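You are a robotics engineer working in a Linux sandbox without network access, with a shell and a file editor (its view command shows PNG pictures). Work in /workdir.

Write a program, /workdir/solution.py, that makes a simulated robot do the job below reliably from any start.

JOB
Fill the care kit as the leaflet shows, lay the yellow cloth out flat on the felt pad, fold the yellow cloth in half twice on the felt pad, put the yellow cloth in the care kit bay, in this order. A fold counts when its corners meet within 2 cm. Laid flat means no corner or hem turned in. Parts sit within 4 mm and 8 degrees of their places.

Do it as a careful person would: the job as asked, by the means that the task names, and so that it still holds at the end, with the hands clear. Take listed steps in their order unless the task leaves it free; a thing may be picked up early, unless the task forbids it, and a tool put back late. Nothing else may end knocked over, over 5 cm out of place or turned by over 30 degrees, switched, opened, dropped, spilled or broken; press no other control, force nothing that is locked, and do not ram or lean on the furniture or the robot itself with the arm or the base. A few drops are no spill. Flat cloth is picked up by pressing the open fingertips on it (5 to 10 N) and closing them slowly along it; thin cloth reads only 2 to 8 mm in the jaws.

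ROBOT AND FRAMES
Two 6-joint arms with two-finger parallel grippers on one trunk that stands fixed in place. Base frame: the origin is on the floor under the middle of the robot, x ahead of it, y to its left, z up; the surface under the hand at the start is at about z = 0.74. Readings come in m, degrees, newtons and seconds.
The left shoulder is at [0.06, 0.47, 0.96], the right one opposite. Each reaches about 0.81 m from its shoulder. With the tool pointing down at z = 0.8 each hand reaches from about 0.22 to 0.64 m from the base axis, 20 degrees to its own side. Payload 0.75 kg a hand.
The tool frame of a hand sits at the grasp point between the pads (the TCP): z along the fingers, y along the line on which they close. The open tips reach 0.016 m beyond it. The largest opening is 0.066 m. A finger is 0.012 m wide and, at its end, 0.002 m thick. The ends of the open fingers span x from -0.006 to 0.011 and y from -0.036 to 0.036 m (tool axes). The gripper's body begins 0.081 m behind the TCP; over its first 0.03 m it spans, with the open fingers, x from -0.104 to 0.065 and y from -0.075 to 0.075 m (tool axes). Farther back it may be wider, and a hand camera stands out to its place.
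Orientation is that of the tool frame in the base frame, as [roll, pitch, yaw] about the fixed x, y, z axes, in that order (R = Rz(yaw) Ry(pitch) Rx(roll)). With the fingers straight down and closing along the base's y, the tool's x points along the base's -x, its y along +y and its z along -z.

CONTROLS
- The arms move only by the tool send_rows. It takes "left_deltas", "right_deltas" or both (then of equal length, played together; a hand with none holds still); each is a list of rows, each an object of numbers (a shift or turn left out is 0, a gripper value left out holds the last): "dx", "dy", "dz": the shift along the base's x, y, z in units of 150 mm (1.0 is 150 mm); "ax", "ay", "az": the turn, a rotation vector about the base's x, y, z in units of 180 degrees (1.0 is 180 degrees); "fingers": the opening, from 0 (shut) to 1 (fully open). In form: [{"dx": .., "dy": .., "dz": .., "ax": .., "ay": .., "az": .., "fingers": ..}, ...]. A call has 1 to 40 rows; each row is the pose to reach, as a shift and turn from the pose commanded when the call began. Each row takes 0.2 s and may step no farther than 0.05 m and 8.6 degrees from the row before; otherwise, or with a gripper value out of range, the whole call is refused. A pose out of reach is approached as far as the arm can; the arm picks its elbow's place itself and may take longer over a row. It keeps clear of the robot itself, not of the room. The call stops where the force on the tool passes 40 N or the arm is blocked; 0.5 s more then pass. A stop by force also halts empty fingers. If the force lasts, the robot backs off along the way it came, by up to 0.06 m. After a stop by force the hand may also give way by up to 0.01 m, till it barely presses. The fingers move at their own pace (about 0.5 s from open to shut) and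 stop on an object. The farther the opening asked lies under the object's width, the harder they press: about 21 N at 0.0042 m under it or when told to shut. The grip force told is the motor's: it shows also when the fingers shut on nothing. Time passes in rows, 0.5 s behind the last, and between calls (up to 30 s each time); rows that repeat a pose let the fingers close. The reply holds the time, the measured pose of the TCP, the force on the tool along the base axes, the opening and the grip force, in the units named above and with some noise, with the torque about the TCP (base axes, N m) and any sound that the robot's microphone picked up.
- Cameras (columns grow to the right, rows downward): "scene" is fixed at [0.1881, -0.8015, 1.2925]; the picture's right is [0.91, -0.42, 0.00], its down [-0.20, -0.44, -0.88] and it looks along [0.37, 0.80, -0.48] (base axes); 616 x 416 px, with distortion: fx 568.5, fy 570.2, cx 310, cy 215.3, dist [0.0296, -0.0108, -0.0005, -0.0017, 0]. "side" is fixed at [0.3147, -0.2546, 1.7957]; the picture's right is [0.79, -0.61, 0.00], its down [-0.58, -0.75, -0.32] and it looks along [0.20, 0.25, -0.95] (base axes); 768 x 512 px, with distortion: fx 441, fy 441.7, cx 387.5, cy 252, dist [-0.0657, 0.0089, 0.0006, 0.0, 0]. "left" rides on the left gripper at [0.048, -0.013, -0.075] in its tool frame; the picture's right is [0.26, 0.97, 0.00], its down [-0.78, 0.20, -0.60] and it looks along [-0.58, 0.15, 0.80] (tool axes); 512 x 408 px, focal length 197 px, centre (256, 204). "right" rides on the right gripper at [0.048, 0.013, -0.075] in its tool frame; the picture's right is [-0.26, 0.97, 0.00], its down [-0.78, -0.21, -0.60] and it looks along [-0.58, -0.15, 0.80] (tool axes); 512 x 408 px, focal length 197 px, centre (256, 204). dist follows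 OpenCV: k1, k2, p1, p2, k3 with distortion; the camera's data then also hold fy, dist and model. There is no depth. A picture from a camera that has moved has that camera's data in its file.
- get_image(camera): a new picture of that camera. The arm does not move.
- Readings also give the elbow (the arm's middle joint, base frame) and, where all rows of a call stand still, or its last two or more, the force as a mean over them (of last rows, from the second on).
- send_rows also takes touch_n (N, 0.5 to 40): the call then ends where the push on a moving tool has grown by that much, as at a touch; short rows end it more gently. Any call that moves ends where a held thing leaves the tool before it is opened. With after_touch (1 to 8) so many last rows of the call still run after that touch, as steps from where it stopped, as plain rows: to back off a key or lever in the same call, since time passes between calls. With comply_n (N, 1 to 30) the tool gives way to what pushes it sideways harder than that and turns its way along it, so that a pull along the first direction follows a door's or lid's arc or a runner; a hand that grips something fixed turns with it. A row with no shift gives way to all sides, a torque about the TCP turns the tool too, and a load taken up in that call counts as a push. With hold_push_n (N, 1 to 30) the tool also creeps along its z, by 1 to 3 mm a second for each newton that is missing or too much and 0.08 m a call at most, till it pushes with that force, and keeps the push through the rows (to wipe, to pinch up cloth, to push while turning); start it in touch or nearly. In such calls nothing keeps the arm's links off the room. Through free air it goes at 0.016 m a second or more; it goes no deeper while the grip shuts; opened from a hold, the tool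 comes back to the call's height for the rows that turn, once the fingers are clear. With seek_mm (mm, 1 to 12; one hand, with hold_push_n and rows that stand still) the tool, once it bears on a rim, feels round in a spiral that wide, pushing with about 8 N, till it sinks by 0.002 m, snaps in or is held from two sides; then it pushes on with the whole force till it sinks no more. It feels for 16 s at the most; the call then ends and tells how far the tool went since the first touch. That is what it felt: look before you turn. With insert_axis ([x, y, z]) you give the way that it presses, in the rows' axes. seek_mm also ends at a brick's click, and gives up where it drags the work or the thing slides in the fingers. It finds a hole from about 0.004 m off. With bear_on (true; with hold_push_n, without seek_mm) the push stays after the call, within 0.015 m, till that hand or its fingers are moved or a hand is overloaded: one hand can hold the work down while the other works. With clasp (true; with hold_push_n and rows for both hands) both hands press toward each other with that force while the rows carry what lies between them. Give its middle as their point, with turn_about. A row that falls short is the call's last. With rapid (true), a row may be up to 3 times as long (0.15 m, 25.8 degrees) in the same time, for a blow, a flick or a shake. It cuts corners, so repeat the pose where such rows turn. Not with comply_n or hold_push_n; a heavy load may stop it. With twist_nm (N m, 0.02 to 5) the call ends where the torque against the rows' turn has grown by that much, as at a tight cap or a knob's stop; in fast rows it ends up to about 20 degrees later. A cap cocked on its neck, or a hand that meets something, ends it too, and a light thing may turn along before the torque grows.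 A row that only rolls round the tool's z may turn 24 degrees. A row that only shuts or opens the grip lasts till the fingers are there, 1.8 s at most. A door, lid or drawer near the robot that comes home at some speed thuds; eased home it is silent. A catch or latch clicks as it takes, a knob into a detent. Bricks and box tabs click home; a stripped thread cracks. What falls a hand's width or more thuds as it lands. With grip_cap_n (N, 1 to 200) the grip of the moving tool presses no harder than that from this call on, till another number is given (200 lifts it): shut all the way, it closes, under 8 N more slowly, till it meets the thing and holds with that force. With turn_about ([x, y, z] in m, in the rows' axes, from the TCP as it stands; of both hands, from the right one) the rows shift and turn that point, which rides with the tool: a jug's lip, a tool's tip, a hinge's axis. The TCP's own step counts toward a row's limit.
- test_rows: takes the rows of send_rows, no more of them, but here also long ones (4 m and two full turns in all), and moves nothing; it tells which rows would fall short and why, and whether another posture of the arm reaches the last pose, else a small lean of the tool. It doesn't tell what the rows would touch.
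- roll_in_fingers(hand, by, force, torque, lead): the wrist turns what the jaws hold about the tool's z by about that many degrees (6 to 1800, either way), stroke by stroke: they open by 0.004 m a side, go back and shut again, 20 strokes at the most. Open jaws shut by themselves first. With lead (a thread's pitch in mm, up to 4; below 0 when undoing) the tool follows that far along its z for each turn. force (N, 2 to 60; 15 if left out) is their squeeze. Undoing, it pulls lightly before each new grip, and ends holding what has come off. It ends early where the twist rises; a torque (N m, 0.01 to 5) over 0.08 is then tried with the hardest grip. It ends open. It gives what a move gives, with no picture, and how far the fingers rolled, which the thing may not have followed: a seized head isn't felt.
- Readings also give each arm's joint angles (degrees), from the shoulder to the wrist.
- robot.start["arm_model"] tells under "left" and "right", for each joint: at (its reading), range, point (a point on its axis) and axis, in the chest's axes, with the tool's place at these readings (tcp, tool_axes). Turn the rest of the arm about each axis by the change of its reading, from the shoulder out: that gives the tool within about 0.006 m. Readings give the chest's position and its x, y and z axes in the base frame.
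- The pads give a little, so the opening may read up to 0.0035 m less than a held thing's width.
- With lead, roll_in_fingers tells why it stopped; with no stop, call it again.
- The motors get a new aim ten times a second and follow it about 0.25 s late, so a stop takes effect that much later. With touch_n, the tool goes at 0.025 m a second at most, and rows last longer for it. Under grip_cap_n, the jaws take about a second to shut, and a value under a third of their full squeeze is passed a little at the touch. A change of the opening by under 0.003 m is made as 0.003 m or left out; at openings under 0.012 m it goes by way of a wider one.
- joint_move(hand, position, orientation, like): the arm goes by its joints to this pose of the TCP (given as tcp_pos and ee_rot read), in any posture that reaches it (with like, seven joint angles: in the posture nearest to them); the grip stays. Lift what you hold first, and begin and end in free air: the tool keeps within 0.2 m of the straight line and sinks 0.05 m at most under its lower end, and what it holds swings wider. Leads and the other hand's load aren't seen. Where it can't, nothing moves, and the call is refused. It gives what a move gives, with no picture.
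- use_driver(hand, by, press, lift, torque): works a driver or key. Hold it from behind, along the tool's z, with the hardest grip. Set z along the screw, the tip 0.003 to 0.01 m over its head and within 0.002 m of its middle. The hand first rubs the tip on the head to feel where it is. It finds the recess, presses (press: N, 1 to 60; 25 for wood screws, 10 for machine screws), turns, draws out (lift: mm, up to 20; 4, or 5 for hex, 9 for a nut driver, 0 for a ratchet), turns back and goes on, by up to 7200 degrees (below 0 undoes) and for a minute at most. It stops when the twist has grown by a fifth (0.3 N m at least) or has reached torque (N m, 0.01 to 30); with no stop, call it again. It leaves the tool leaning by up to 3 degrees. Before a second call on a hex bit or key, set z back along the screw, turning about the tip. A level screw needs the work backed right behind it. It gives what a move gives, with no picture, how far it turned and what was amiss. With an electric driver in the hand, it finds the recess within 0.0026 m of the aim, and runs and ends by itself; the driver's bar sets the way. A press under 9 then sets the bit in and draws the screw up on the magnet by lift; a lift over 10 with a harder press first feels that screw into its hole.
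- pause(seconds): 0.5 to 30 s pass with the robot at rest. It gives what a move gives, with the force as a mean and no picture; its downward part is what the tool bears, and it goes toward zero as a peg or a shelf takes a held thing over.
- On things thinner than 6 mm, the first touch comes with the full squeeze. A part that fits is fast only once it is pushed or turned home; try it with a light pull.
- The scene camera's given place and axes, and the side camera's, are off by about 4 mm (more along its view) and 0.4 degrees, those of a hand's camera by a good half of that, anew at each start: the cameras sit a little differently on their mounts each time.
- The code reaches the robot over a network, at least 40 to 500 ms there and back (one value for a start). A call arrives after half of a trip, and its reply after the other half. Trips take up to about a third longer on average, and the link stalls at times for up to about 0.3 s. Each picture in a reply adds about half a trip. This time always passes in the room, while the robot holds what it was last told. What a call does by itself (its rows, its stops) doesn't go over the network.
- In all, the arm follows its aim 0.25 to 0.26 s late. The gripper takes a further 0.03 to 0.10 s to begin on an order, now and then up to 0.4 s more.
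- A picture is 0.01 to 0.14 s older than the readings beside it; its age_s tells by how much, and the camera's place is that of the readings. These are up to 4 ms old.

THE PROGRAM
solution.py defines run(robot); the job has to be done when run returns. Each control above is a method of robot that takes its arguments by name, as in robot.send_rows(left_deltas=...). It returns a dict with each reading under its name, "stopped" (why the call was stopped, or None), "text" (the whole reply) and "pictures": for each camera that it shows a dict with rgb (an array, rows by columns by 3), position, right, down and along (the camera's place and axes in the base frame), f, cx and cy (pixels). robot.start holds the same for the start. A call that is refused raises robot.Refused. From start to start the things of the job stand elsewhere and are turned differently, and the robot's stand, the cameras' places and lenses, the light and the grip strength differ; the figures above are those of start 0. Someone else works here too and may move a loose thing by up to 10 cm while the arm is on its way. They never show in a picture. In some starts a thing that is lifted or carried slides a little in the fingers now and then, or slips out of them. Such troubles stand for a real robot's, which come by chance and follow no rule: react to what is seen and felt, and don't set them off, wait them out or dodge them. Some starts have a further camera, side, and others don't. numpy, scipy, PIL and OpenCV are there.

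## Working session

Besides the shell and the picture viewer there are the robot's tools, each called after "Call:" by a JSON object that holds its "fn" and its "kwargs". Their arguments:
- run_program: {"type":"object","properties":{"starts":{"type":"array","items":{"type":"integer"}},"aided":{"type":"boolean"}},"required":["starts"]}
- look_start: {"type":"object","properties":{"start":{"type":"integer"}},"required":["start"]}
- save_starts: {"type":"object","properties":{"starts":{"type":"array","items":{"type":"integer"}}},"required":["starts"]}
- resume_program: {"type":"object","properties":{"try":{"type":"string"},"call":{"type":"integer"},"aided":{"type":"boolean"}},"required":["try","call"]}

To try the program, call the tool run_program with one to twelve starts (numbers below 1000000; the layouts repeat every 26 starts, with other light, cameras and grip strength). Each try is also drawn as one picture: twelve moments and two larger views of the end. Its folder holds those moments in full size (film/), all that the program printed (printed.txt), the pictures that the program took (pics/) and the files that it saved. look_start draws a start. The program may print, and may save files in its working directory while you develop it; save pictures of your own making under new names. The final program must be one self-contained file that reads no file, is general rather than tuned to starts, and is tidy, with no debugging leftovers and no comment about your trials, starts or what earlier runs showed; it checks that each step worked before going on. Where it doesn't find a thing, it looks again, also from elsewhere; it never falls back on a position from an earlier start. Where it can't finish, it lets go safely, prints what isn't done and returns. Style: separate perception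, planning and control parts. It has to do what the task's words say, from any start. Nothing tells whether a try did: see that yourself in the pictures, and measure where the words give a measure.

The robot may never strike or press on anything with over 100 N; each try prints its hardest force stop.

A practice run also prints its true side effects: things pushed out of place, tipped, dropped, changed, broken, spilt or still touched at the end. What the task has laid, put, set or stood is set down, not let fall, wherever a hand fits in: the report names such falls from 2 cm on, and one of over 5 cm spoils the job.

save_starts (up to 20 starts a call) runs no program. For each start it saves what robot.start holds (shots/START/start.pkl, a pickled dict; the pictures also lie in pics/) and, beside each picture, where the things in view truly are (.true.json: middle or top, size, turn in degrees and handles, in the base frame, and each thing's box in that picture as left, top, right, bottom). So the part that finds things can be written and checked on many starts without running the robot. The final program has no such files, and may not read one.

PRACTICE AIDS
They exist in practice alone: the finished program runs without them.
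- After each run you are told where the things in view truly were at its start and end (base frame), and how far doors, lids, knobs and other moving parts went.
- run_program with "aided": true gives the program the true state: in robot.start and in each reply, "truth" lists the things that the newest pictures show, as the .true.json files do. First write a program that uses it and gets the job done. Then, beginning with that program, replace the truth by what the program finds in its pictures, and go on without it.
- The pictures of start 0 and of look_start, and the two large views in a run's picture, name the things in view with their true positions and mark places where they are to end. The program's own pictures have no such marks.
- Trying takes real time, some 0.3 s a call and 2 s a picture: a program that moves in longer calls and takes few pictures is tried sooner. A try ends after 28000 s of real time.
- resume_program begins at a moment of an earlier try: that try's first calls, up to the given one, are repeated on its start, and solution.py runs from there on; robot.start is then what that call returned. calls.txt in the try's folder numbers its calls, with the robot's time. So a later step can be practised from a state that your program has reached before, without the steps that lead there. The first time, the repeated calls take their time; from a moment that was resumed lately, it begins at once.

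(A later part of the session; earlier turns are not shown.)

View /workdir/view/a.png

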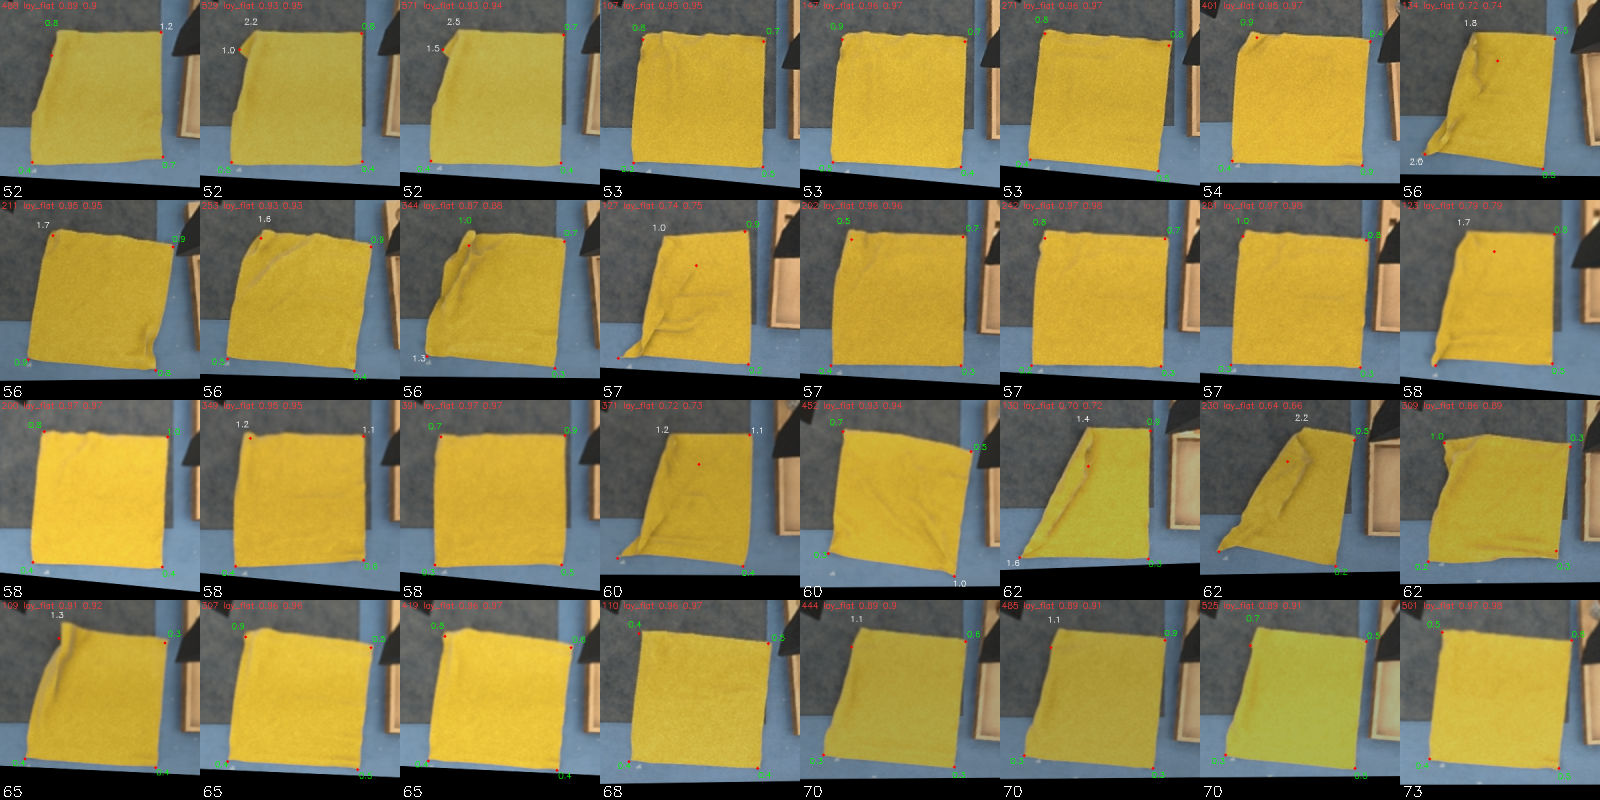

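```bash
cd /workdir; cut -c1-170 runs/113_start68/log.txt | sed -n '30,75p'; echo ------; cut -c1-170 runs/113_start60/log.txt | tail -22; echo -----; cut -c1-150 runs/113_start65/log.txt | sed -n '28,50p'
```

```text
  pinch right 0.5 [-28, -3, -20] [-4.0, 5.0, 5.0] gap 0.0022
[94] t=161 lay_flat
lane [0.296 0.22  0.743] -6 3.7
  span 0.217
lane [0.296 0.23  0.743] -6 3.6
ck 106
shape 0.959 [280. 278.] [264, 274, 272, 269] 0.97 [0.4, 0.5, 0.4, 0.4] [[1, -4], [1, -7], [5, -7], [4, -7]] (0.97, [[0, 0, 0], [270, -21, -1], [248, -293, -3], [-15, -271
[110] t=195 slide
  slide [0.534 0.224 0.744] [0.104 0.02  0.   ] -5
  choose 0.5 [[24.0, 63.0, 44.0, -10.0, 60.0, 39.0]]
ck 119
shape 0.983 [283. 278.] [275, 277, 272, 272] 0.98 [0.4, 0.5, 0.6, 0.3] [[1, -8], [1, -8], [4, -8], [3, -4]] (0.98, [[0, 0, 0], [269, -27, -6], [241, -302, -6], [-31, -266
[123] t=213 fold_once
  choose 3.8 [[57.0, 66.0, 48.0, 28.0, 29.0, -41.0], [23.0, 30.0, 111.0, -7.0, 39.0, -69.0]]
MISHAP the cloth is no longer where it was
[126] t=217 put_down
ck 127
shape 0.977 [283. 277.] [276, 276, 272, 271] 0.98 [0.4, 0.4, 0.4, 0.4] [[1, -6], [2, -9], [4, -9], [3, -4]] (0.98, [[0, 0, 0], [269, -27, -6], [241, -302, -6], [-31, -266
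[134] t=226 fold_once
  choose 3.8 [[57.0, 66.0, 47.0, 27.0, 29.0, -41.0], [23.0, 30.0, 111.0, -7.0, 39.0, -69.0]]
MISHAP the cloth is no longer where it was
[137] t=230 put_down
ck 138
shape 0.976 [282. 277.] [276, 276, 271, 271] 0.98 [0.3, 0.5, 0.3, 0.3] [[1, -7], [2, -8], [4, -9], [3, -3]] (0.98, [[0, 0, 0], [269, -27, -6], [241, -302, -6], [-31, -266
[145] t=240 fold_once
  choose 3.8 [[57.0, 66.0, 47.0, 27.0, 29.0, -41.0], [23.0, 30.0, 111.0, -7.0, 39.0, -69.0]]
MISHAP the cloth is no longer where it was
[148] t=244 put_down
ck 149
shape 0.975 [282. 277.] [275, 276, 270, 271] 0.98 [0.4, 0.5, 0.3, 0.5] [[1, -6], [2, -8], [2, -8], [3, -3]] (0.98, [[0, 0, 0], [269, -27, -6], [241, -302, -6], [-31, -266
[156] t=253 fold_once
  choose 3.8 [[57.0, 66.0, 47.0, 27.0, 29.0, -41.0], [23.0, 30.0, 111.0, -7.0, 39.0, -69.0]]
MISHAP the cloth is no longer where it was
[159] t=258 put_down
ck 160
shape 0.974 [282. 277.] [275, 276, 271, 270] 0.98 [0.4, 0.4, 0.4, 0.4] [[2, -6], [2, -8], [4, -9], [3, -4]] (0.98, [[0, 0, 0], [269, -27, -6], [241, -302, -6], [-31, -266
[167] t=266 fold_once
  choose 3.8 [[57.0, 66.0, 47.0, 27.0, 29.0, -41.0], [23.0, 30.0, 111.0, -7.0, 39.0, -69.0]]
MISHAP the cloth is no longer where it was
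[170] t=271 put_down
ck 171
shape 0.975 [282. 277.] [275, 276, 271, 271] 0.98 [0.3, 0.4, 0.3, 0.3] [[1, -7], [2, -8], [4, -8], [4, -4]] (0.98, [[0, 0, 0], [269, -27, -6], [241, -302, -6], [-31, -266
[178] t=279 fold_once
  choose 3.8 [[57.0, 66.0, 47.0, 27.0, 29.0, -41.0], [23.0, 30.0, 111.0, -7.0, 39.0, -69.0]]
MISHAP the cloth is no longer where it was
[181] t=284 put_down
------
  choose 13.7 [[59.0, 67.0, 51.0, 25.0, 14.0, -31.0], [21.0, 31.0, 109.0, -7.0, 40.0, -72.0]]
   reg right pad r0 sup 0.73 n 71 chi 0.9
MISHAP the cloth is no longer where it was
[651] t=997 put_down
ck 652
shape 0.966 [282. 278.] [275, 279, 266, 272] 0.96 [1.0, 0.4, 0.7, 0.2] [[-1, -3], [1, -7], [3, -3], [4, 1]] (0.97, [[0, 0, 0], [-39, -272, 1], [-308, -232, 0], [-265, 32,
[659] t=1007 fold_once
  choose 13.6 [[59.0, 67.0, 51.0, 24.0, 14.0, -30.0], [21.0, 31.0, 108.0, -7.0, 40.0, -72.0]]
   reg right pad r0 sup 0.70 n 69 chi 0.2
MISHAP the cloth is no longer where it was
[662] t=1012 put_down
ck 663
shape 0.965 [282. 278.] [275, 279, 266, 272] 0.96 [1.0, 0.4, 0.6, 0.3] [[-1, -3], [1, -6], [2, -2], [4, 0]] (0.97, [[0, 0, 0], [-39, -272, 1], [-308, -232, 0], [-265, 32,
[670] t=1021 fold_once
  choose 13.7 [[59.0, 67.0, 51.0, 24.0, 13.0, -30.0], [21.0, 31.0, 108.0, -7.0, 40.0, -72.0]]
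   reg right pad r0 sup 0.74 n 72 chi 0.8
MISHAP the cloth is no longer where it was
[673] t=1025 put_down
ck 674
TIME (0.97, [[0, 0, 0], [-39, -272, 1], [-308, -232, 0], [-265, 32, 11]], [267, 268, 272, 275, 379, 386])
PARTS [([-1, 2, 0], 0, 0), ([0, 1, 0], 0, 0), ([0, 0, 0], 0, 0), ([0, 0, 0], 0, 0), ([-1, 0, 0], 0, 0), ([0, 1, 0], 0, 1), ([-1, 1, 0], 0, 0), ([1, 0, 0], 0, 1)]
ck 676
-----
   reg right tray r0 sup 0.54 n 29 chi 0.2
  pinch right 0.4 [-20, -8, -6] [-3.0, 5.0, 5.0] gap 0.0024
[93] t=180 lay_flat
lane [0.347 0.153 0.743] -5 3.6
  span 0.211
lane [0.347 0.163 0.743] -5 3.3
ck 105
shape 0.912 [292. 278.] [266, 222, 292, 275] 0.88 [0.4, 0.3, 1.3, 0.4] [[3, -3], [7, -5], [32, -8], [4, -4]] (0.92, [[0, 0, 0], [10, 223, -4], [-244, 
[109] t=215 slide
  slide [0.374 0.158 0.744] [-0.09  0.    0.  ] -5
  choose 1.5 [[51.0, 33.0, 106.0, -21.0, 34.0, -108.0]]
ck 118
   reg left tray r0 sup 0.80 n 94 chi 0.7
shape 0.971 [288. 276.] [270, 261, 274, 273] 0.96 [0.5, 0.5, 0.6, 0.5] [[4, -2], [6, -3], [9, -1], [5, -4]] (0.98, [[0, 0, 0], [16, 259, -1], [-253, 2
[120] t=235 slide
  slide [0.446 0.262 0.743] [0.    0.033 0.   ] -5
  choose 1.0 [[23.0, 34.0, 102.0, 15.0, 41.0, 97.0]]
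ck 129
   reg left tray r0 sup 0.79 n 75 chi 0.6
shape 0.971 [280. 283.] [270, 258, 268, 272] 0.96 [0.6, 0.6, 1.6, 0.3] [[4, -2], [9, -7], [3, 0], [4, -4]] (0.98, [[0, 0, 0], [12, 251, -6], [-256, 28
[131] t=253 slide
  slide [0.551 0.177 0.744] [0.147 0.006 0.   ] -3
  choose 3.0 [[28.0, 66.0, 45.0, -22.0, 34.0, 35.0]]
```

```bash
cd /workdir; for s in 52 70 73; do echo == $s; sed -n '1,/FILLED/p' runs/113_start$s/log.txt | cut -c1-130 | awk '/touch/{n++; if(n>3 && $2!=0) next} /true/{n=0} {print}' | head -90; done
```

```text
== 52
   reg left pad r1 sup 0.62 n 77 chi 0.0
   reg left pad r1 sup 0.62 n 78 chi 0.0
   find leaflet [5.9] [0.818 0.074 0.872] 3.9 17780
survey done 38.8 27
[27] t=39 small oil bottle
   reg right tray r0 sup 0.87 n 329 chi 45.6
   find stick block [6.3] [ 0.465 -0.316  0.749] 3.7 8128
   reg right pad r0 sup 0.54 n 53 chi 2.2
   stick cream filler stick [-0.2  5.   0.  -1. ]
   stick orange filler stick [-0.1 -1.4  4.  -2.5]
   stick red filler stick [ 3.  -1.4 -0.4 -2.4]
   stick black filler stick [-0.5  0.  -0.5  1.4]
   find small oil bottle [8.1] [ 0.744 -0.204  0.783] 3.0 2575
   find beeswax tin [13.1] [ 0.703 -0.354  0.752] 3.7 5486
   find round wax dauber [13.8] [ 0.668 -0.285  0.776] 4.2 3790
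   find cork rubbing block [13.1] [ 0.625 -0.388  0.756] 3.9 6017
   find round wax dauber [13.8] [ 0.668 -0.285  0.776] 4.2 3791
   find cork rubbing block [13.1] [ 0.625 -0.388  0.756] 3.9 6005
   find beeswax tin [13.1] [ 0.703 -0.354  0.752] 3.7 5483
   find small oil bottle [8.1] [ 0.744 -0.204  0.783] 3.0 2574
[41] t=56 small oil bottle
pick small oil bottle right 0 45.0 0.079 3.3 None
   refine [(0.67, [-1.2, -1.4, -0.0]), (0.67, [-1.3, -1.5, 0.0])] n 75 col 3.8 6402
  gripped 19.4 of 20.8
   held [(0.75, [-0.0, 0.4, 0.0, -0.6, -0.1, -0.4]), (0.79, [-0.0, 0.7, 0.0, -0.5, -0.1, -0.4])] stay 0.31 n 46
[52] t=84 small oil bottle
   held [(0.75, [0.0, 0.2, -0.0, 0.2, -0.1, -0.1]), (0.77, [0.0, 0.3, -0.0, 0.2, -0.1, -0.1])] stay 0.70 n 102
   held [(0.77, [0.0, 0.4, -0.0, 0.3, -0.0, -0.2]), (0.76, [0.0, 0.5, -0.0, 0.4, -0.1, -0.1])] stay 0.75 n 109
  true ([-1, -3, 16], 0, 0)
  touch 0 [-0.4 -0.5] [-0.4 -0.3] 6.2
  floor [0.1 1.5 1.1]
   reg right tray r0 sup 0.48 n 27 chi 0.2
[66] t=103 beeswax tin
pick beeswax tin right 0 25.0 0.023 0.8 None
   refine [(0.62, [-0.4, 1.1, 0.0]), (0.67, [-0.4, 1.2, 0.0])] n 74 col 3.9 4907
  gripped 48.4 of 50.4
   held [(0.87, [-0.0, 0.2, -0.0, -1.1, -0.1, -1.0]), (0.81, [0.0, 0.2, -0.0, -1.1, -0.1, -1.1])] stay 0.14 n 18
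[77] t=120 beeswax tin
   reg right tray r0 sup 0.80 n 207 chi 31.0
   reg right tray r0 sup 0.35 n 86 chi 1.6
   held [(0.73, [-0.0, 0.2, 0.0, 0.1, 0.0, -0.2]), (0.72, [-0.1, 0.3, 0.0, 0.2, 0.1, -0.3])] stay 0.69 n 84
   reg right tray r0 sup 0.42 n 144 chi 66.4
   held [(0.74, [-0.1, 0.3, 0.0, 0.2, 0.1, -0.4]), (0.73, [-0.1, 0.3, 0.1, 0.3, 0.1, -0.5])] stay 0.69 n 83
  true ([-5, 5, 12], 0, 0)
  touch 0 [-0.2 -0.2] [1.4 1.4] -0.5
  touch 1 [-0.8  0.8] [2. 2.] -0.2
  touch 2 [-0.6 -1.7] [1.8 0.5] -0.0
   reg right tray r0 sup 0.50 n 169 chi 65.5
   held [(0.82, [-0.0, 0.8, 0.0, 0.3, 0.1, -0.4]), (0.81, [-0.1, 1.1, 0.0, 0.4, 0.1, -0.6])] stay 0.63 n 76
   reg right tray r0 sup 0.76 n 248 chi 64.7
   held [(0.7, [-0.1, 0.9, 0.0, 0.2, 0.0, -0.3]), (0.75, [-0.1, 1.3, 0.1, 0.4, 0.1, -0.5])] stay 0.57 n 69
MISHAP the beeswax tin doesn't go into its pocket
[156] t=231 beeswax tin
   reg right tray r0 sup 0.88 n 304 chi 29.3
   find stick block [3.1] [ 0.464 -0.317  0.749] 3.7 4078
   reg right pad r0 sup 0.62 n 46 chi 0.1
   stick cream filler stick [ 0.   4.6  0.  -0.4]
   stick orange filler stick [-0.1 -1.5  0.  -1.2]
   stick red filler stick [ 1.  -1.5  0.  -1.2]
   stick black filler stick [-0.2 -0.4  0.   0.6]
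   find round wax dauber [9.1] [ 0.668 -0.286  0.776] 4.0 2478
   find cork rubbing block [11.7] [ 0.625 -0.388  0.756] 4.1 5688
   find cork rubbing block [11.7] [ 0.625 -0.388  0.756] 4.1 5688
   find round wax dauber [9.1] [ 0.668 -0.286  0.776] 4.0 2479
[170] t=248 beeswax tin
   held [(0.71, [-0.2, -0.3, 0.1, 0.0, -0.0, 0.4]), (0.74, [-0.2, -0.5, 0.1, -0.1, -0.0, 0.6])] stay 0.68 n 88
   held [(0.73, [-0.1, -0.1, 0.1, 0.2, 0.1, 0.2]), (0.73, [-0.1, -0.2, 0.1, 0.2, 0.0, 0.2])] stay 0.67 n 87
  true ([-2, 0, 9], 1, 0)
  touch 0 [-0.1 -0. ] [-0.1  0. ] 6.8
  floor [0.5 0.3 3.3]
  touch 1 [-0.6 -0. ] [-1.3  0.5] 6.5
  floor [1.2 1.2 3.1]
  touch 2 [ 0.4 -1.6] [3.6 0.3] -1.7
   reg right tray r0 sup 0.74 n 243 chi 18.6
   held [(0.74, [0.0, 0.1, -0.0, 0.2, -0.0, -0.1]), (0.73, [0.0, 0.0, -0.0, 0.2, -0.0, -0.1])] stay 0.74 n 95
  floor [1.1 0.1 1.2]
   reg right tray r0 sup 0.74 n 178 chi 1.8
   stands beeswax tin 0.40 87
   stands beeswax tin 0.36 53
   stands beeswax tin 0.59 54
[211] t=313 round wax dauber
pick round wax dauber right 0 20.0 0.04 0.4 None
   reg right tray r0 sup 0.78 n 62 chi 0.3
   reg right tray r0 sup 0.77 n 62 chi 1.6
   refine [(0.6, [-0.3, 0.6, -0.0]), (0.59, [-0.3, 0.6, -0.0])] n 49 col 4.2 3091
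  gripped 22.6 of 24.4
   held [(0.79, [0.1, -0.0, -0.0, -1.0, -0.3, -0.4]), (0.78, [0.1, 0.2, -0.0, -1.1, -0.3, -0.3])] stay 0.29 n 26
[223] t=332 round wax dauber
   reg right tray r0 sup 0.75 n 247 chi 80.8
   reg right tray r0 sup 0.72 n 237 chi 98.4
== 70
   reg left pad r1 sup 0.66 n 76 chi 0.0
   reg left pad r1 sup 0.66 n 76 chi 0.0
   find leaflet [5.3] [0.833 0.113 0.872] 3.5 16816
survey done 42.6 27
[27] t=43 small oil bottle
   reg right pad r0 sup 0.71 n 65 chi 1.3
   reg right pad r0 sup 0.54 n 37 chi 1.7
   reg right tray r0 sup 0.93 n 340 chi 24.0
   find stick block [6.2] [ 0.408 -0.247  0.749] 3.6 8724
   stick cream filler stick [ 0.1  4.4 -0.2 -1.4]
   stick orange filler stick [ 0.3 -0.8  4.8 -2.6]
   stick red filler stick [ 3.7 -0.7 -0.4 -2.6]
   stick black filler stick [-0.1  1.1 -0.4  0.9]
   find small oil bottle [9.7] [ 0.696 -0.161  0.783] 3.1 3458
   find beeswax tin [12.6] [ 0.712 -0.31   0.752] 3.7 5611
   find round wax dauber [9.5] [ 0.689 -0.088  0.776] 4.1 1432
   find cork rubbing block [10.6] [ 0.559 -0.267  0.756] 4.2 4144
   find cork rubbing block [10.6] [ 0.559 -0.267  0.756] 4.2 4144
   find round wax dauber [9.5] [ 0.689 -0.088  0.776] 4.1 1432
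   find beeswax tin [12.8] [ 0.712 -0.31   0.752] 3.7 5608
   find small oil bottle [9.7] [ 0.696 -0.161  0.783] 3.0 3457
[41] t=62 small oil bottle
pick small oil bottle right 0 40.0 0.047 1.2 None
   refine [(0.82, [-1.1, -1.5, -0.0]), (0.8, [-1.1, -1.5, 0.0])] n 98 col 3.5 6868
  gripped 32.7 of 34.6
   held [(0.85, [0.1, 0.3, -0.1, -1.2, -0.2, -1.1]), (0.85, [0.1, 0.3, -0.1, -1.1, -0.2, -1.1])] stay 0.39 n 54
[53] t=92 small oil bottle
   weak round wax dauber 0.8 4077
   held [(0.85, [0.0, 0.0, -0.0, 0.0, -0.1, -0.1]), (0.88, [0.1, 0.0, -0.0, 0.0, -0.1, -0.1])] stay 0.85 n 116
   reg right tray r0 sup 0.76 n 84 chi 2.1
   held [(0.83, [-0.0, 0.1, 0.0, 0.0, 0.0, -0.1]), (0.85, [-0.0, 0.1, 0.0, 0.0, 0.0, -0.0])] stay 0.85 n 116
  true ([0, -2, 16], 0, 0)
  touch 0 [-0.1 -0.4] [ 0.4 -0.1] 4.8
  floor [1.2 0.  0.5]
[65] t=111 beeswax tin
pick beeswax tin right 0 30.0 0.023 0.8 None
   refine [(0.72, [-2.0, 0.9, 0.1]), (0.74, [-2.0, 1.0, 0.1])] n 84 col 3.8 5263
  gripped 49.2 of 50.4
   held [(0.87, [-0.0, 0.0, 0.0, -1.4, -0.1, -0.9]), (0.89, [-0.0, 0.0, 0.0, -1.4, -0.1, -0.9])] stay 0.12 n 15
[75] t=128 beeswax tin
   reg right tray r0 sup 0.68 n 146 chi 45.3
   reg right tray r0 sup 0.77 n 167 chi 47.4
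   held [(0.87, [-0.0, 0.1, 0.0, 0.0, -0.1, 0.0]), (0.85, [-0.0, 0.1, 0.0, 0.0, -0.1, 0.0])] stay 0.88 n 105
   reg right tray r0 sup 0.18 n 55 chi 19.6
   held [(0.88, [-0.0, 0.1, 0.0, 0.1, 0.0, -0.1]), (0.89, [-0.0, 0.2, 0.0, 0.1, 0.0, -0.2])] stay 0.85 n 102
  true ([-6, 5, 11], 0, 0)
  touch 0 [-0.1 -0.3] [1.9 1.3] -0.4
  touch 1 [-1.2 -0.7] [0.6 1.7] -0.5
  touch 2 [ 0.  -1.9] [2.8 0.2] -0.3
   reg right tray r0 sup 0.15 n 48 chi 15.8
   held [(0.86, [0.0, 0.7, -0.0, 0.1, 0.1, -0.1]), (0.87, [0.0, 0.9, -0.0, 0.2, 0.1, -0.3])] stay 0.82 n 99
   reg right tray r0 sup 0.21 n 66 chi 22.1
   held [(0.85, [-0.0, 0.4, 0.0, 0.1, 0.0, -0.2]), (0.88, [-0.0, 0.7, 0.0, 0.2, 0.0, -0.4])] stay 0.85 n 102
MISHAP the beeswax tin doesn't go into its pocket
[158] t=253 beeswax tin
   reg right tray r0 sup 0.98 n 203 chi 11.5
   reg right tray r0 sup 0.92 n 323 chi 25.3
   find stick block [5.4] [ 0.41  -0.247  0.749] 3.6 4922
   stick cream filler stick [-0.1  4.   0.  -0. ]
   stick orange filler stick [ 0.1 -1.1  0.  -0. ]
   stick red filler stick [ 2.3 -1.1  0.  -0. ]
   stick black filler stick [-0.1  0.5  0.  -0. ]
   find round wax dauber [7.2] [ 0.555 -0.27   0.776] 4.0 2115
   find cork rubbing block [7.8] [ 0.559 -0.266  0.756] 3.9 3540
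   find round wax dauber [7.2] [ 0.555 -0.27   0.776] 4.0 2117
   find cork rubbing block [5.8] [ 0.558 -0.267  0.756] 3.9 1688
[172] t=271 beeswax tin
   held [(0.84, [-0.0, 0.1, 0.0, 0.0, 0.0, 0.0]), (0.88, [-0.0, 0.1, 0.0, 0.0, 0.0, 0.1])] stay 0.82 n 100
   held [(0.89, [-0.0, 0.2, 0.0, 0.1, -0.0, -0.1]), (0.89, [-0.0, 0.3, 0.0, 0.1, 0.0, -0.1])] stay 0.89 n 108
  true ([-1, -1, 12], 0, 0)
  touch 0 [-0.1 -0.4] [ 0.2 -0.3] 4.8
  floor [1.5 0.6 2.1]
   reg right tray r0 sup 0.71 n 131 chi 1.0
[184] t=297 round wax dauber
pick round wax dauber right 0 20.0 0.062 0.8 None
   weak round wax dauber -2.9 784
MISHAP the round wax dauber is no longer where it was
[187] t=304 round wax dauber
   reg right tray r0 sup 0.93 n 298 chi 14.7
   find stick block [6.2] [ 0.408 -0.247  0.749] 3.6 8843
   stick cream filler stick [ 0.   4.1 -0.1 -1.6]
   stick orange filler stick [ 0.2 -1.2  4.6 -2.7]
   stick red filler stick [ 3.3 -1.2 -0.4 -2.7]
   stick black filler stick [-0.2  0.5 -0.5  0.7]
   find round wax dauber [9.6] [ 0.689 -0.088  0.776] 4.1 1434
   find cork rubbing block [10.1] [ 0.559 -0.267  0.756] 4.0 4197
   find round wax dauber [9.6] [ 0.689 -0.088  0.776] 4.1 1435
   find cork rubbing block [10.1] [ 0.559 -0.267  0.756] 4.0 4198
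[202] t=324 round wax dauber
pick round wax dauber right 0 50.0 0.062 3.4 None
== 73
   reg left pad r1 sup 0.64 n 73 chi 0.0
   reg left pad r1 sup 0.64 n 74 chi 0.0
   reg left tray r0 sup 0.76 n 192 chi 1.1
   find leaflet [5.7] [0.817 0.171 0.872] 3.8 19230
survey done 39.1 27
[27] t=39 small oil bottle
   reg right tray r0 sup 0.90 n 330 chi 24.5
   find stick block [3.7] [ 0.432 -0.274  0.749] 4.1 7126
   reg right pad r0 sup 0.71 n 45 chi 1.2
   stick cream filler stick [ 0.2  5.7  0.1 -1.3]
   stick orange filler stick [ 0.1 -0.8  4.1 -2.8]
   stick red filler stick [ 3.2 -0.8 -0.4 -2.7]
   stick black filler stick [-0.3 -0.1 -0.5  0.3]
   find small oil bottle [9.5] [ 0.706 -0.227  0.783] 2.9 7038
   find beeswax tin [12.3] [ 0.665 -0.317  0.752] 3.8 5916
   find round wax dauber [10.7] [ 0.583 -0.23   0.776] 4.2 3413
   find cork rubbing block [3.6] [ 0.568 -0.336  0.756] 4.4 842
   find cork rubbing block [3.6] [ 0.568 -0.336  0.756] 4.4 838
   find round wax dauber [10.6] [ 0.583 -0.23   0.776] 4.2 3356
   find beeswax tin [12.] [ 0.665 -0.317  0.752] 3.8 5882
   find small oil bottle [9.5] [ 0.706 -0.227  0.783] 2.9 7038
[41] t=57 small oil bottle
shift [-0.042 -0.028 -0.   ] right [ 47.  43.  81.   0.  56. -47.]
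   reg right pad r0 sup 0.57 n 35 chi 0.4
  wall 0.0
MISHAP the tray is not in the fingers
[49] t=82 small oil bottle
   reg right tray r0 sup 0.10 n 38 chi 2.6
   reg right tray r0 sup 0.11 n 40 chi 3.3
   reg right tray r0 sup 0.91 n 331 chi 20.8
   find stick block [6.3] [ 0.434 -0.272  0.749] 4.0 6431
   stick cream filler stick [ 0.5  6.   0.3 -1.2]
   stick orange filler stick [ 0.6 -0.8  4.6 -2.7]
   stick red filler stick [ 4.  -0.8 -0.1 -2.7]
   stick black filler stick [ 0.1  0.1 -0.3  0.6]
   find small oil bottle [9.5] [ 0.706 -0.227  0.783] 2.8 5746
   find beeswax tin [11.] [ 0.666 -0.317  0.752] 3.7 7461
   find round wax dauber [13.4] [ 0.584 -0.23   0.776] 4.0 3809
   find cork rubbing block [5.9] [ 0.567 -0.336  0.756] 4.4 2495
   find cork rubbing block [5.9] [ 0.567 -0.336  0.756] 4.4 2494
   find round wax dauber [13.3] [ 0.584 -0.23   0.776] 4.0 3809
   find beeswax tin [11.] [ 0.666 -0.317  0.752] 3.7 7455
   find small oil bottle [9.5] [ 0.706 -0.227  0.783] 2.8 5747
[69] t=106 small oil bottle
pick small oil bottle right 0 45.0 0.047 1.8 None
   reg right tray r0 sup 0.88 n 106 chi 10.2
   refine [(0.79, [-1.1, -0.1, 0.1]), (0.76, [-1.1, -0.1, 0.0])] n 103 col 3.5 7379
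  gripped 32.5 of 34.6
   held [(0.87, [-0.1, 0.4, 0.1, -0.4, 0.1, -0.8]), (0.88, [-0.1, 0.5, 0.1, -0.4, 0.1, -0.8])] stay 0.47 n 63
[80] t=134 small oil bottle
   held [(0.86, [0.0, 0.2, -0.0, 0.2, -0.1, -0.0]), (0.91, [0.0, 0.2, -0.0, 0.2, -0.1, -0.0])] stay 0.86 n 120
   held [(0.88, [-0.0, 0.3, 0.0, 0.2, -0.0, -0.0]), (0.88, [-0.0, 0.3, 0.0, 0.3, -0.0, -0.0])] stay 0.88 n 123
  true ([-1, -1, 17], 1, 0)
  touch 0 [ 1.1 -1.1] [ 0.7 -0.6] 5.4
  floor [1.6 0.5 1.3]
   reg right tray r0 sup 0.54 n 36 chi 6.6
[95] t=155 beeswax tin
pick beeswax tin right 0 35.0 0.023 1.3 None
  STOPPED stopped (right hand): the force on the tool passed its limit at 40 N (
MISHAP stopped (right hand): the force on the tool passed its limit at 40 N (the readings are from after the stop); the commanded 
[97] t=160 beeswax tin
   reg right tray r0 sup 0.90 n 294 chi 17.5
   find stick block [6.3] [ 0.433 -0.273  0.749] 3.9 6562
   stick cream filler stick [ 0.4  6.3  0.2 -1.2]
   stick orange filler stick [ 0.4 -0.7  4.6 -2.7]
   stick red filler stick [ 3.8 -0.7 -0.2 -2.6]
   stick black filler stick [-0.1  0.2 -0.3  0.7]
   find beeswax tin [10.6] [ 0.665 -0.317  0.752] 3.7 7361
   find round wax dauber [13.2] [ 0.584 -0.23   0.776] 4.0 3807
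   find cork rubbing block [6.3] [ 0.567 -0.336  0.756] 4.6 2524
   find cork rubbing block [6.3] [ 0.567 -0.336  0.756] 4.6 2522
   find round wax dauber [13.1] [ 0.584 -0.23   0.776] 4.0 3807
   find beeswax tin [10.5] [ 0.665 -0.317  0.752] 3.7 7360
[111] t=177 beeswax tin
pick beeswax tin right 0 35.0 0.023 1.3 None
   refine [(0.74, [0.4, 1.3, 0.3]), (0.69, [0.5, 1.2, 0.3])] n 91 col 3.8 5452
  gripped 49.8 of 50.4
   held [(0.79, [0.1, -0.1, -0.1, -1.5, -0.2, -1.9]), (0.86, [0.0, -0.1, -0.0, -1.5, -0.2, -2.1])] stay 0.18 n 24
[123] t=203 beeswax tin
   reg right tray r0 sup 0.84 n 125 chi 30.2
   held [(0.84, [-0.0, 0.1, 0.0, 0.2, 0.0, -0.2]), (0.85, [-0.0, 0.3, 0.0, 0.3, 0.0, -0.4])] stay 0.79 n 98
   reg right tray r0 sup 0.50 n 140 chi 69.4
   held [(0.8, [-0.1, 0.1, 0.1, 0.2, 0.1, -0.3]), (0.82, [-0.1, 0.2, 0.1, 0.2, 0.1, -0.3])] stay 0.81 n 101
  true ([-4, 5, 12], 0, 0)
  touch 0 [0.6 0. ] [2.  1.6] -0.4
  touch 1 [-0.8  0.7] [0.9 2.3] -0.5
  touch 2 [ 0.5 -0.9] [2.3 1.2] -0.3
   reg right tray r0 sup 0.82 n 235 chi 68.7
   held [(0.77, [-0.0, 0.3, 0.0, 0.2, 0.1, -0.6]), (0.77, [-0.0, 0.2, 0.0, 0.2, 0.1, -0.9])] stay 0.73 n 90
   reg right tray r0 sup 0.66 n 189 chi 79.2
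```

```bash
cd /workdir/dev; cat raw.py; ls ../runs/113_start68 | head -30 | tr '\n' ' '; cat off.py; cat ck.py
```

```text
"""raw pictures by call number or tag: raw.py run sel,sel cols [width]"""
import sys; from common import *
runs=sorted(glob.glob('/workdir/runs/*'))[-1:] if sys.argv[1]=='last' else sum([sorted(glob.glob(f"/workdir/runs/{r}"+("" if "start" in r else "*"))) for r in sys.argv[1].split(',')],[])
w=int(sys.argv[4]) if len(sys.argv)>4 else 400; ims=[]
for r in runs:
  for e in pickle.load(open(r+'/log.pkl','rb'))['log']:
    if str(e['n']) in sys.argv[2].split(',') or e['tag'] in sys.argv[2].split(','):
        im=e['pic']['rgb']
        if os.environ.get('CROP'): im=eval('im['+os.environ['CROP']+']')
        im=cv2.resize(im,(w,w*im.shape[0]//im.shape[1]),interpolation=cv2.INTER_AREA); cv2.putText(im,f"{os.path.basename(r).replace('start','')} {e['n']} {e['cam']} {e['tag']}",(4,14),0,.45,(255,0,0),1); ims.append(im)
h=max(i.shape[0] for i in ims); ims=[np.pad(i,((0,h-i.shape[0]),(0,0),(0,0))) for i in ims]
b=sheet(ims,int(sys.argv[3]))
if os.environ.get('ADD'):
    a=cv2.imread('/workdir/view/a.png')[...,::-1]; b=np.vstack([np.pad(i,((0,0),(0,max(a.shape[1],b.shape[1])-i.shape[1]),(0,0))) for i in (a,b)])
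save('a',b)
calls.txt ck_1007.pkl ck_1018.pkl ck_1029.pkl ck_1040.pkl ck_1051.pkl ck_1053.pkl ck_106.pkl ck_119.pkl ck_127.pkl ck_138.pkl ck_149.pkl ck_160.pkl ck_171.pkl ck_182.pkl ck_193.pkl ck_204.pkl ck_215.pkl ck_226.pkl ck_237.pkl ck_248.pkl ck_25.pkl ck_259.pkl ck_270.pkl ck_281.pkl ck_292.pkl ck_303.pkl ck_314.pkl ck_325.pkl ck_336.pkl """offline views of a logged run (development only)"""
import sys; sys.path.insert(0,'/workdir/dev')
import pickle,glob,numpy as np,lib,ck
from lib import *
class Fake:
    Refused=Exception
    def __init__(s,start): s.start=start; s.truth={}; s.n=0
def job(run,n=None):
    D=pickle.load(open(f'/workdir/runs/{run}/log.pkl','rb'))
    ns=sorted(int(f.split('_')[-1][:-4]) for f in glob.glob(f'/workdir/runs/{run}/ck_*.pkl'))
    k=ns[-1] if n is None else ([m for m in ns if m<=n] or ns[:1])[-1]
    return ck.load(Fake(D['start']),run,k),D['log']
def view(J,e):
    J.link.readings=e['read']; arm=J.left if e['cam']=='left' else J.right
    v=View(e['pic'],arm.camera,arm.gain); v.hide_fingers(arm.pose,arm.gap); return v
def K(e): return np.array(e['truth']['yellow cloth']['own_corners'])
"""checkpoints of a Job for resume_program (development only)"""
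import pickle,glob,lib
def _ids():
    d={'shape:'+n:s for n,s in lib.SHAPES.items()}; d.update({'part:'+p.name:p for p in lib.PARTS}); return d
def save(job,rec,tag='',quiet=True):
    back={id(v):k for k,v in _ids().items()}; back[id(rec)]='robot'
    rec.pause(seconds=0.5)
    class P(pickle.Pickler):
        def persistent_id(s,o): return back.get(id(o))
    keep=job.link.readings; job.link.readings=None
    P(open(f'ck_{rec.n}.pkl','wb')).dump((job,rec.n,rec.truth)); job.link.readings=keep
    lib.LOG('ck',rec.n)
def load(rec,run,n):
    ids=_ids(); ids['robot']=rec
    class U(pickle.Unpickler):
        def persistent_load(s,k): return ids[k]
    job,rec.n,truth=U(open(f'/workdir/runs/{run}/ck_{n}.pkl','rb')).load(); rec.truth=truth|rec.truth
    job.link.readings=rec.start
    if not hasattr(job.link,'aims'): job.link.aims={}
    if hasattr(job,'W'): job.W.__dict__.setdefault('stowed',False)
    return job
def find(start,cands):
    def t(run,n): return float([l for l in open(f'/workdir/runs/{run}/calls.txt') if l.split()[0]==str(n)][0].split()[1])
    return min(cands,key=lambda c:abs(t(*c)-start['clock']))
```

```bash
cd /workdir/dev; sed -n 1,330p src/c_perception.py
```

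```text
# ======================================================================================
# Perception: pictures, and the fitting of shapes to their colours and edges
# ======================================================================================

RANDOM = np.random.default_rng(0)
ODD_COLOUR = 0.05      # the density of colours that no material explains


def camera_pose(picture):
    axes = np.array([picture["right"], picture["down"], picture["along"]]).T
    return Pose(Rotation.from_matrix(axes).as_matrix(), np.array(picture["position"], float))


def sample(image, pixels):
    """An image's values at fractional pixels of any shape; zero outside it."""
    flat = pixels.reshape(-1, 2).astype(np.float32)
    padded = np.vstack([flat, np.zeros((-len(flat) % 1000, 2), np.float32)]).reshape(-1, 1000, 2)
    values = cv2.remap(image, padded, None, cv2.INTER_LINEAR)
    return values.reshape(padded.size // 2, -1)[:len(flat)].reshape(pixels.shape[:-1] + image.shape[2:])


def table_gain(rgb):
    """How much brighter than TABLE_COLOUR the table shows in a picture, by channel."""
    colours = rgb[::2, ::2].reshape(-1, 3).astype(float)
    blue = colours[(colours[:, 2] > 1.22 * colours[:, 0]) & (colours[:, 1] > colours[:, 0]) & (colours[:, 2] > 80)]
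    return np.median(blue, axis=0) / TABLE_COLOUR if len(blue) > 500 else np.ones(3)


class View:
    """A picture with the camera's pose, in colours that are evened out by the gain."""

    def __init__(self, picture, pose, gain):
        self.pose = pose
        self.focal = np.array([picture["f"], picture.get("fy", picture["f"])])
        self.centre = np.array([picture["cx"], picture["cy"]]) - 0.5
        rgb = np.ascontiguousarray(picture["rgb"])
        if "dist" in picture:
            matrix = np.vstack([np.c_[np.diag(self.focal), self.centre], UP])
            rgb = cv2.undistort(rgb, matrix, np.array(picture["dist"], float))
        self.rgb = (rgb / gain).astype(np.float32)
        self.clear = np.zeros(rgb.shape[:2], np.float32)
        self.clear[2:-2, 2:-2] = 1
        self._likelihoods = {}
        self.expect([])

    def project(self, points):
        return self.project_local(self.pose.local(points))

    def project_local(self, points):
        return points[..., :2] / np.maximum(points[..., 2:], 0.004) * self.focal + self.centre

    def rays(self, pixels):
        flat = (np.asarray(pixels) - self.centre) / self.focal
        return np.concatenate([flat, np.ones_like(flat[..., :1])], -1) @ self.pose.R.T

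    def on_level(self, pixels, height):
        rays = self.rays(pixels)
        return self.pose.p + rays * (height - self.pose.p[2]) / np.minimum(rays[..., 2:], -1e-3)

    def paint(self, image, points, value, margin=0):
        """Fills the picture of the convex hull of points."""
        local = self.pose.local(points)
        ahead, behind = local[local[:, 2] > 0.004], local[local[:, 2] <= 0.004]
        if len(ahead):
            a, b = ahead[:, None], behind[None]
            crossings = (a + (b - a) * (a[..., 2:] - 0.004) / (a[..., 2:] - b[..., 2:])).reshape(-1, 3)
            pixels = self.project_local(np.vstack([ahead, crossings]))
            hull = cv2.convexHull(np.round(pixels).astype(np.int32))
            cv2.fillConvexPoly(image, hull, value)
            if margin:
                cv2.polylines(image, [hull], True, value, 2 * margin)

    def hide_fingers(self, tool, gap):
        for piece, side in itertools.product(FINGER, (1, -1)):
            self.paint(self.clear, tool.apply((piece + [0, gap / 2, 0]) * [1, side, 1]), 0, margin=2)

    def hide_arm(self, hand):
        _, joints, _, _ = hand.kin.chain(hand.posture)
        cube = np.array(list(itertools.product((-1, 1), repeat=3)))
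        for ends in (joints[1:3], joints[2:4]):
            self.paint(self.clear, (ends[:, None] + 1.3 * FOREARM_RADIUS * cube).reshape(-1, 3), 0)
        for box in GRIPPER:
            self.paint(self.clear, hand.pose.apply(box.mean(0) + cube * (np.ptp(box, axis=0) / 2 + 0.01)), 0)
        self.hide_fingers(hand.pose, hand.gap)

    def yellowness(self, glare):
        """The lack of blue relative to the brightness, which counts only up to that of a glare."""
        return (self.rgb[..., 1] - self.rgb[..., 2]) / (np.minimum(self.rgb[..., 1], glare) + 60)

    def likelihood(self, material):
        if material not in self._likelihoods:
            logs = np.log(cv2.GaussianBlur(self.rgb, (0, 0), 0.6) + 8)
            tone = np.dstack([logs[..., 0] - logs[..., 1], logs[..., 2] - logs[..., 1], np.log(self.rgb.mean(2) + 8)])
            mean, spread = np.array(MATERIALS[material], np.float32)
            misfit = (((tone - mean) / spread) ** 2).sum(2)
            self._likelihoods[material] = (1 + misfit / 7) ** -5 / (14 * spread.prod()) + np.float32(ODD_COLOUR)
        return self._likelihoods[material]

    def expect(self, grounds, covers=()):
        """Tells what lies behind a thing that is looked for, and what may stand before it."""
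        self.grounds, self.covers = list(grounds), list(covers)
        self._evidence = {}

    def table_top(self):
        """The pixels within the outline of the bare table."""
        bare = cv2.morphologyEx((self.likelihood("table") > 40).astype(np.uint8), cv2.MORPH_OPEN, np.ones((7, 7)))
        _, labels, stats, centres = cv2.connectedComponentsWithStats(bare)
        spots = self.on_level(centres, TABLE)[:, :2]
        inside = np.all((spots > WORK_AREA[0]) & (spots < WORK_AREA[1]), axis=1)
        keep = (stats[:, cv2.CC_STAT_AREA] > 300) & inside
        keep[1 + np.argmax(np.r_[stats[1:, cv2.CC_STAT_AREA], -1]):][:1] = True
        pixels, top = cv2.findNonZero(bare * keep[labels]), np.zeros_like(self.clear)
        return top if pixels is None else cv2.fillConvexPoly(top, cv2.convexHull(pixels), 1)

    def evidence(self, material):
        """By pixel, how much better a material explains the colour than what is expected there."""
        if "ground" not in self._evidence:
            ground, known = self.likelihood("table"), self.table_top()
            for thing in self.grounds:
                area = np.zeros_like(known)
                self.paint(area, thing.pose.apply(thing.shape.corners), 1, margin=1)
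                ground = np.where(area > 0, np.maximum(ground, self.likelihood(thing.shape.solids[0].material)), ground)
                known = np.maximum(known, area)
            for thing in self.covers:
                self.paint(known, thing.pose.apply(thing.shape.corners), 0)
            self.known, self._evidence["ground"] = known * self.clear, ground
        if material not in self._evidence:
            odds = np.log(self.likelihood(material) / self._evidence["ground"])
            self._evidence[material] = np.dstack([np.clip(odds, -3, 5) * self.known, self.known])
        return self._evidence[material]

    def sees(self, points, things):
        """Which points are neither behind the fingers nor behind one of the things."""
        seen = (sample(self.clear, self.project(points)) > 0.99) & (self.pose.local(points)[:, 2] > 0.02)
        rays, lengths = unit(self.pose.p - points), np.linalg.norm(self.pose.p - points, axis=1)
        for thing in things:
            nearest = ((thing.middle - points) * rays).sum(1)
            near = seen & (np.linalg.norm(points + nearest[:, None] * rays - thing.middle, axis=1) < thing.shape.extent)
            ends = np.clip(nearest[near, None] + [-thing.shape.extent, thing.shape.extent], 0.003, lengths[near, None])
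            sight = points[near, None] + np.linspace(*ends.T, 24, axis=1)[..., None] * rays[near, None]
            seen[near] = thing.distance(sight).min(1, initial=1) > -0.0004
        return seen


def colour_match(view, shape, R, p, thin=1):
    """For many poses: the summed evidence for the shape, and the pixels that it was seen in."""
    total = np.zeros((len(p), 2))
    turned = (view.pose.R.T @ R).astype(np.float32).swapaxes(-1, -2)
    origin = view.pose.local(p).astype(np.float32)[:, None]
    for material, points, faces in shape.skin:
        local = points[::thin].astype(np.float32) @ turned + origin
        facing = -(local * (faces[::thin].astype(np.float32) @ turned)).sum(-1)
        area = np.maximum(facing, 0) / np.maximum(local[..., 2], 0.03) ** 3 * view.focal.prod() * thin
        total += np.einsum("ij,ijk->ik", area, sample(view.evidence(material), view.project_local(local)))
    return total.T


def colour_score(views, shape, R, p, thin=1):
    """For many poses: the mean evidence in each view, summed. A view that shows little counts for less."""
    score = 0
    for view in views:
        evidence, pixels = colour_match(view, shape, R, p, thin)
        distance = np.linalg.norm(p + R[..., 2] * shape.height / 2 - view.pose.p, axis=-1)
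        whole = view.focal.prod() * shape.radius * (shape.radius + shape.height) / np.maximum(distance, 0.05) ** 2
        score = score + evidence / (pixels + 0.3 * whole + 20)
    return score


def climb(score, pose, basis, rounds=10, count=200):
    """Cross-entropy search for the nudge of a pose, within about `basis`, that scores best."""
    size = basis.shape[1]
    mean, spread = np.zeros(size), np.eye(size)
    for turn in range(rounds):
        draws = RANDOM.multivariate_normal(mean, spread, count)
        steps = draws @ basis.T
        scores = score(rot_exp(steps[:, :3]) @ pose.R, pose.p + steps[:, 3:], turn / rounds)
        best = draws[np.argsort(-scores * (1 - 0.002 * np.sign(scores) * (draws ** 2).sum(1)))[:count // 8]]
        mean, spread = best.mean(0), 0.75 * np.cov(best.T) + 0.25 * spread
    return mean


def fit_colours(views, thing, basis, thin=3):
    best = climb(lambda R, p, _: sum(colour_match(view, thing.shape, R, p, thin)[0] for view in views), thing.pose, basis)
    return Thing(thing.shape, thing.pose.nudged(basis @ best))


def colour_support(views, thing):
    """The mean evidence for a thing, and the number of pixels that it rests on."""
    evidence, pixels = sum(colour_match(view, thing.shape, thing.pose.R[None], thing.pose.p[None])[:, 0] for view in views)
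    return evidence / (pixels + 20), pixels


def edge_frames(view, points, along):
    """The pixels of edge points given in the camera's frame, and the edges' left normals there."""
    pixels = view.project_local(points)
    tangents = unit(view.project_local(points + 1e-3 * along) - pixels)
    return pixels, np.stack([tangents[..., 1], -tangents[..., 0]], -1)


def colour_rise(change, contrast):
    signed = np.any(contrast != 0, axis=-1)
    return np.where(signed, (change * contrast).sum(-1), np.linalg.norm(change, axis=-1) / 1.5)


def find_edges(view, outline, pose, reach):
    """For each point, its pixel, its normal, how far along that the edge lies, and whether there is one."""
    local = view.pose.inverse() @ pose
    pixels, normals = edge_frames(view, local.apply(outline.points), outline.along @ local.R.T)
    steps = np.arange(-reach - 1.25, reach + 1.3, 0.5)
    lines = pixels[:, None] + steps[:, None] * normals[:, None]
    aside = normals[:, None, ::-1] * [1, -1]
    profile = sum(sample(view.rgb, lines + k * aside) for k in (-1, 0, 1)) / 3
    rise = colour_rise(profile[:, 3:] - profile[:, :-3], outline.contrast[:, None])
    places = (steps[3:] + steps[:-3]) / 2
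    peak = np.argmax(rise[:, 1:-1] * np.exp(-0.5 * (places[1:-1] / reach) ** 2), axis=1) + 1
    before, best, after = (rise[np.arange(len(peak)), peak + k] for k in (-1, 0, 1))
    offsets = places[peak] + 0.25 * (before - after) / np.minimum(before - 2 * best + after, -1e-6)
    return pixels, normals, offsets, (best > 7) & (best >= before) & (best >= after)


@dataclass
class Fit:
    pose: Pose
    step: np.ndarray          # in units of the basis
    doubt: np.ndarray         # its covariance
    support: float            # the share of the visible outline that lies on edges
    count: int


def fit_edges(view, outline, pose, basis, step=None, noise=1.0):
    """Nudges a pose within about `basis` till its outline lies on the picture's nearest edges."""
    size = basis.shape[1]
    step = np.zeros(size) if step is None else step
    if len(outline.points) < 5:
        return Fit(pose, np.zeros(size), np.eye(size), 0.0, 0)
    for reach in (5, 3, 2, 2):
        moved = pose.nudged(basis @ step)
        pixels, normals, offsets, found = find_edges(view, outline, moved, reach)
        points = moved.apply(outline.points)
        depths = view.pose.local(points)[:, 2]
        slack = 0.7 + 0.00022 * view.focal[0] / depths
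        gradient = np.c_[normals * view.focal, -(normals * (pixels - view.centre)).sum(1)] @ view.pose.R.T / depths[:, None]
        A = np.c_[np.cross(points - moved.p, gradient), gradient] @ basis
        change = np.zeros(size)
        for scale in reach * np.array([0.6, 0.4, 0.25, 0.25]):
            misses = (offsets - A @ change) / slack
            weights = found / (1 + (misses / scale) ** 2) / (noise * slack) ** 2
            doubt = np.linalg.inv(A.T * weights @ A + np.eye(size))
            change = doubt @ (A.T * weights @ offsets - step)
        step = step + change
    hits = found & (np.abs(offsets - A @ change) < slack)
    return Fit(pose.nudged(basis @ step), step, doubt, hits.mean(), hits.sum())


def seek_edges(view, outline, pose, basis, blur=4.0):
    """A rough step toward the picture's edges, from too far off for `fit_edges`."""
    outline = outline.where(slice(None, None, 1 + len(outline.points) // 300))

    def score(R, p, progress):
        width = max(1.0, blur * (1 - progress))
        smooth = cv2.GaussianBlur(view.rgb, (0, 0), width)
        turned = (view.pose.R.T @ R).swapaxes(-1, -2)
        pixels, normals = edge_frames(view, outline.points @ turned + view.pose.local(p)[:, None], outline.along @ turned)
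        change = sample(smooth, pixels + width * normals) - sample(smooth, pixels - width * normals)
        return (np.tanh(colour_rise(change, outline.contrast) / 25) * sample(view.clear, pixels)).sum(1)

    return climb(score, pose, basis, rounds=12, count=320)


def fit_outline(view, outline, pose, basis, noise=1.0):
    """Fits an outline to the nearest edges, or to farther ones where those suit it better."""
    fits = [fit_edges(view, outline, pose, basis, noise=noise)]
    if fits[0].support < 0.88 and len(outline.points) >= 5:
        fits.append(fit_edges(view, outline, pose, basis, seek_edges(view, outline, pose, basis), noise))
    return max(fits, key=lambda fit: fit.support - 0.004 * fit.step @ fit.step)


def visible_outline(view, thing, others=()):
    """The part of a thing's outline that is in sight, thinned to a few pixels, and its share of the whole."""
    outline = thing.shape.outline(thing.pose.local(view.pose.p))
    cells = np.round(view.project(thing.pose.apply(outline.points)) / 4)
    outline = outline.where(np.unique(cells, axis=0, return_index=True)[1])
    seen = view.sees(thing.pose.apply(outline.points), [thing, *others])
    return outline.where(seen), seen.mean()


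def search(views, shape, rests, turns, ground=None):
    """The best pose of a shape on the table, or on a ground. `rests` are its ways to lie, as poses over the origin."""
    spacing = float(np.clip(shape.radius / 2, 0.007, 0.03))
    places = np.stack(np.meshgrid(*[np.arange(a, b + spacing, spacing) for a, b in zip(*WORK_AREA)], [0]), -1).reshape(-1, 3)
    places = ground(places) - UP * TABLE if ground else places
    thin = max(1, sum(len(points) for _, points, _ in shape.skin) // 70) | 1
    candidates = []
    for rest, turn in itertools.product(rests, turns):
        pose = upright(0, 0, 0, turn * DEG) @ rest
        scores = colour_score(views, shape, pose.R[None], places + pose.p, thin)
        candidates.append((scores.max(), pose.shifted(places[np.argmax(scores)])))
    things = []
    for _, pose in sorted(candidates, key=lambda candidate: -candidate[0])[:3]:
        basis = freedom(pose, [UP * 0.25], np.eye(3)[:2] * spacing, pivot=Thing(shape, pose).middle)
        things.append(fit_colours(views, Thing(shape, pose), basis))
    return max(things, key=lambda thing: colour_score(views, shape, thing.pose.R[None], thing.pose.p[None])[0])


class Calibration:
    """A Kalman filter over what is not known of the arms, and over the places of the tray and the pad.

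    Each arm has constant joint offsets, play that changes with its posture, and its camera's seat."""

    SPREADS = {"offsets": np.array([1.5, 1.5, 2.0, 3.0, 3.0, 3.0]) * DEG,
               "play": np.array([0.08, 0.10, 0.12, 0.2, 0.2, 0.2]) * DEG,
               "seat": np.r_[np.full(3, 0.25 * DEG), np.full(3, 0.003)]}
    LOOSE = np.array([8 * DEG, 0.03, 0.03])

    def __init__(self, hands, landmarks):
        sizes = [((hand, kind), 6) for hand in hands for kind in self.SPREADS] + [(name, 3) for name in landmarks]
        ends = np.cumsum([size for _, size in sizes])
        self.at = {key: slice(end - size, end) for (key, size), end in zip(sizes, ends)}
        self.state = np.zeros(ends[-1])
        self.doubt = np.diag(np.concatenate([self.SPREADS.get(key[1], self.LOOSE) for key, _ in sizes]) ** 2)

    def offsets(self, hand):
        return self.state[self.at[hand, "offsets"]] + self.state[self.at[hand, "play"]]

    def seat(self, hand):
        return self.state[self.at[hand, "seat"]]

    def landmark(self, name):
```

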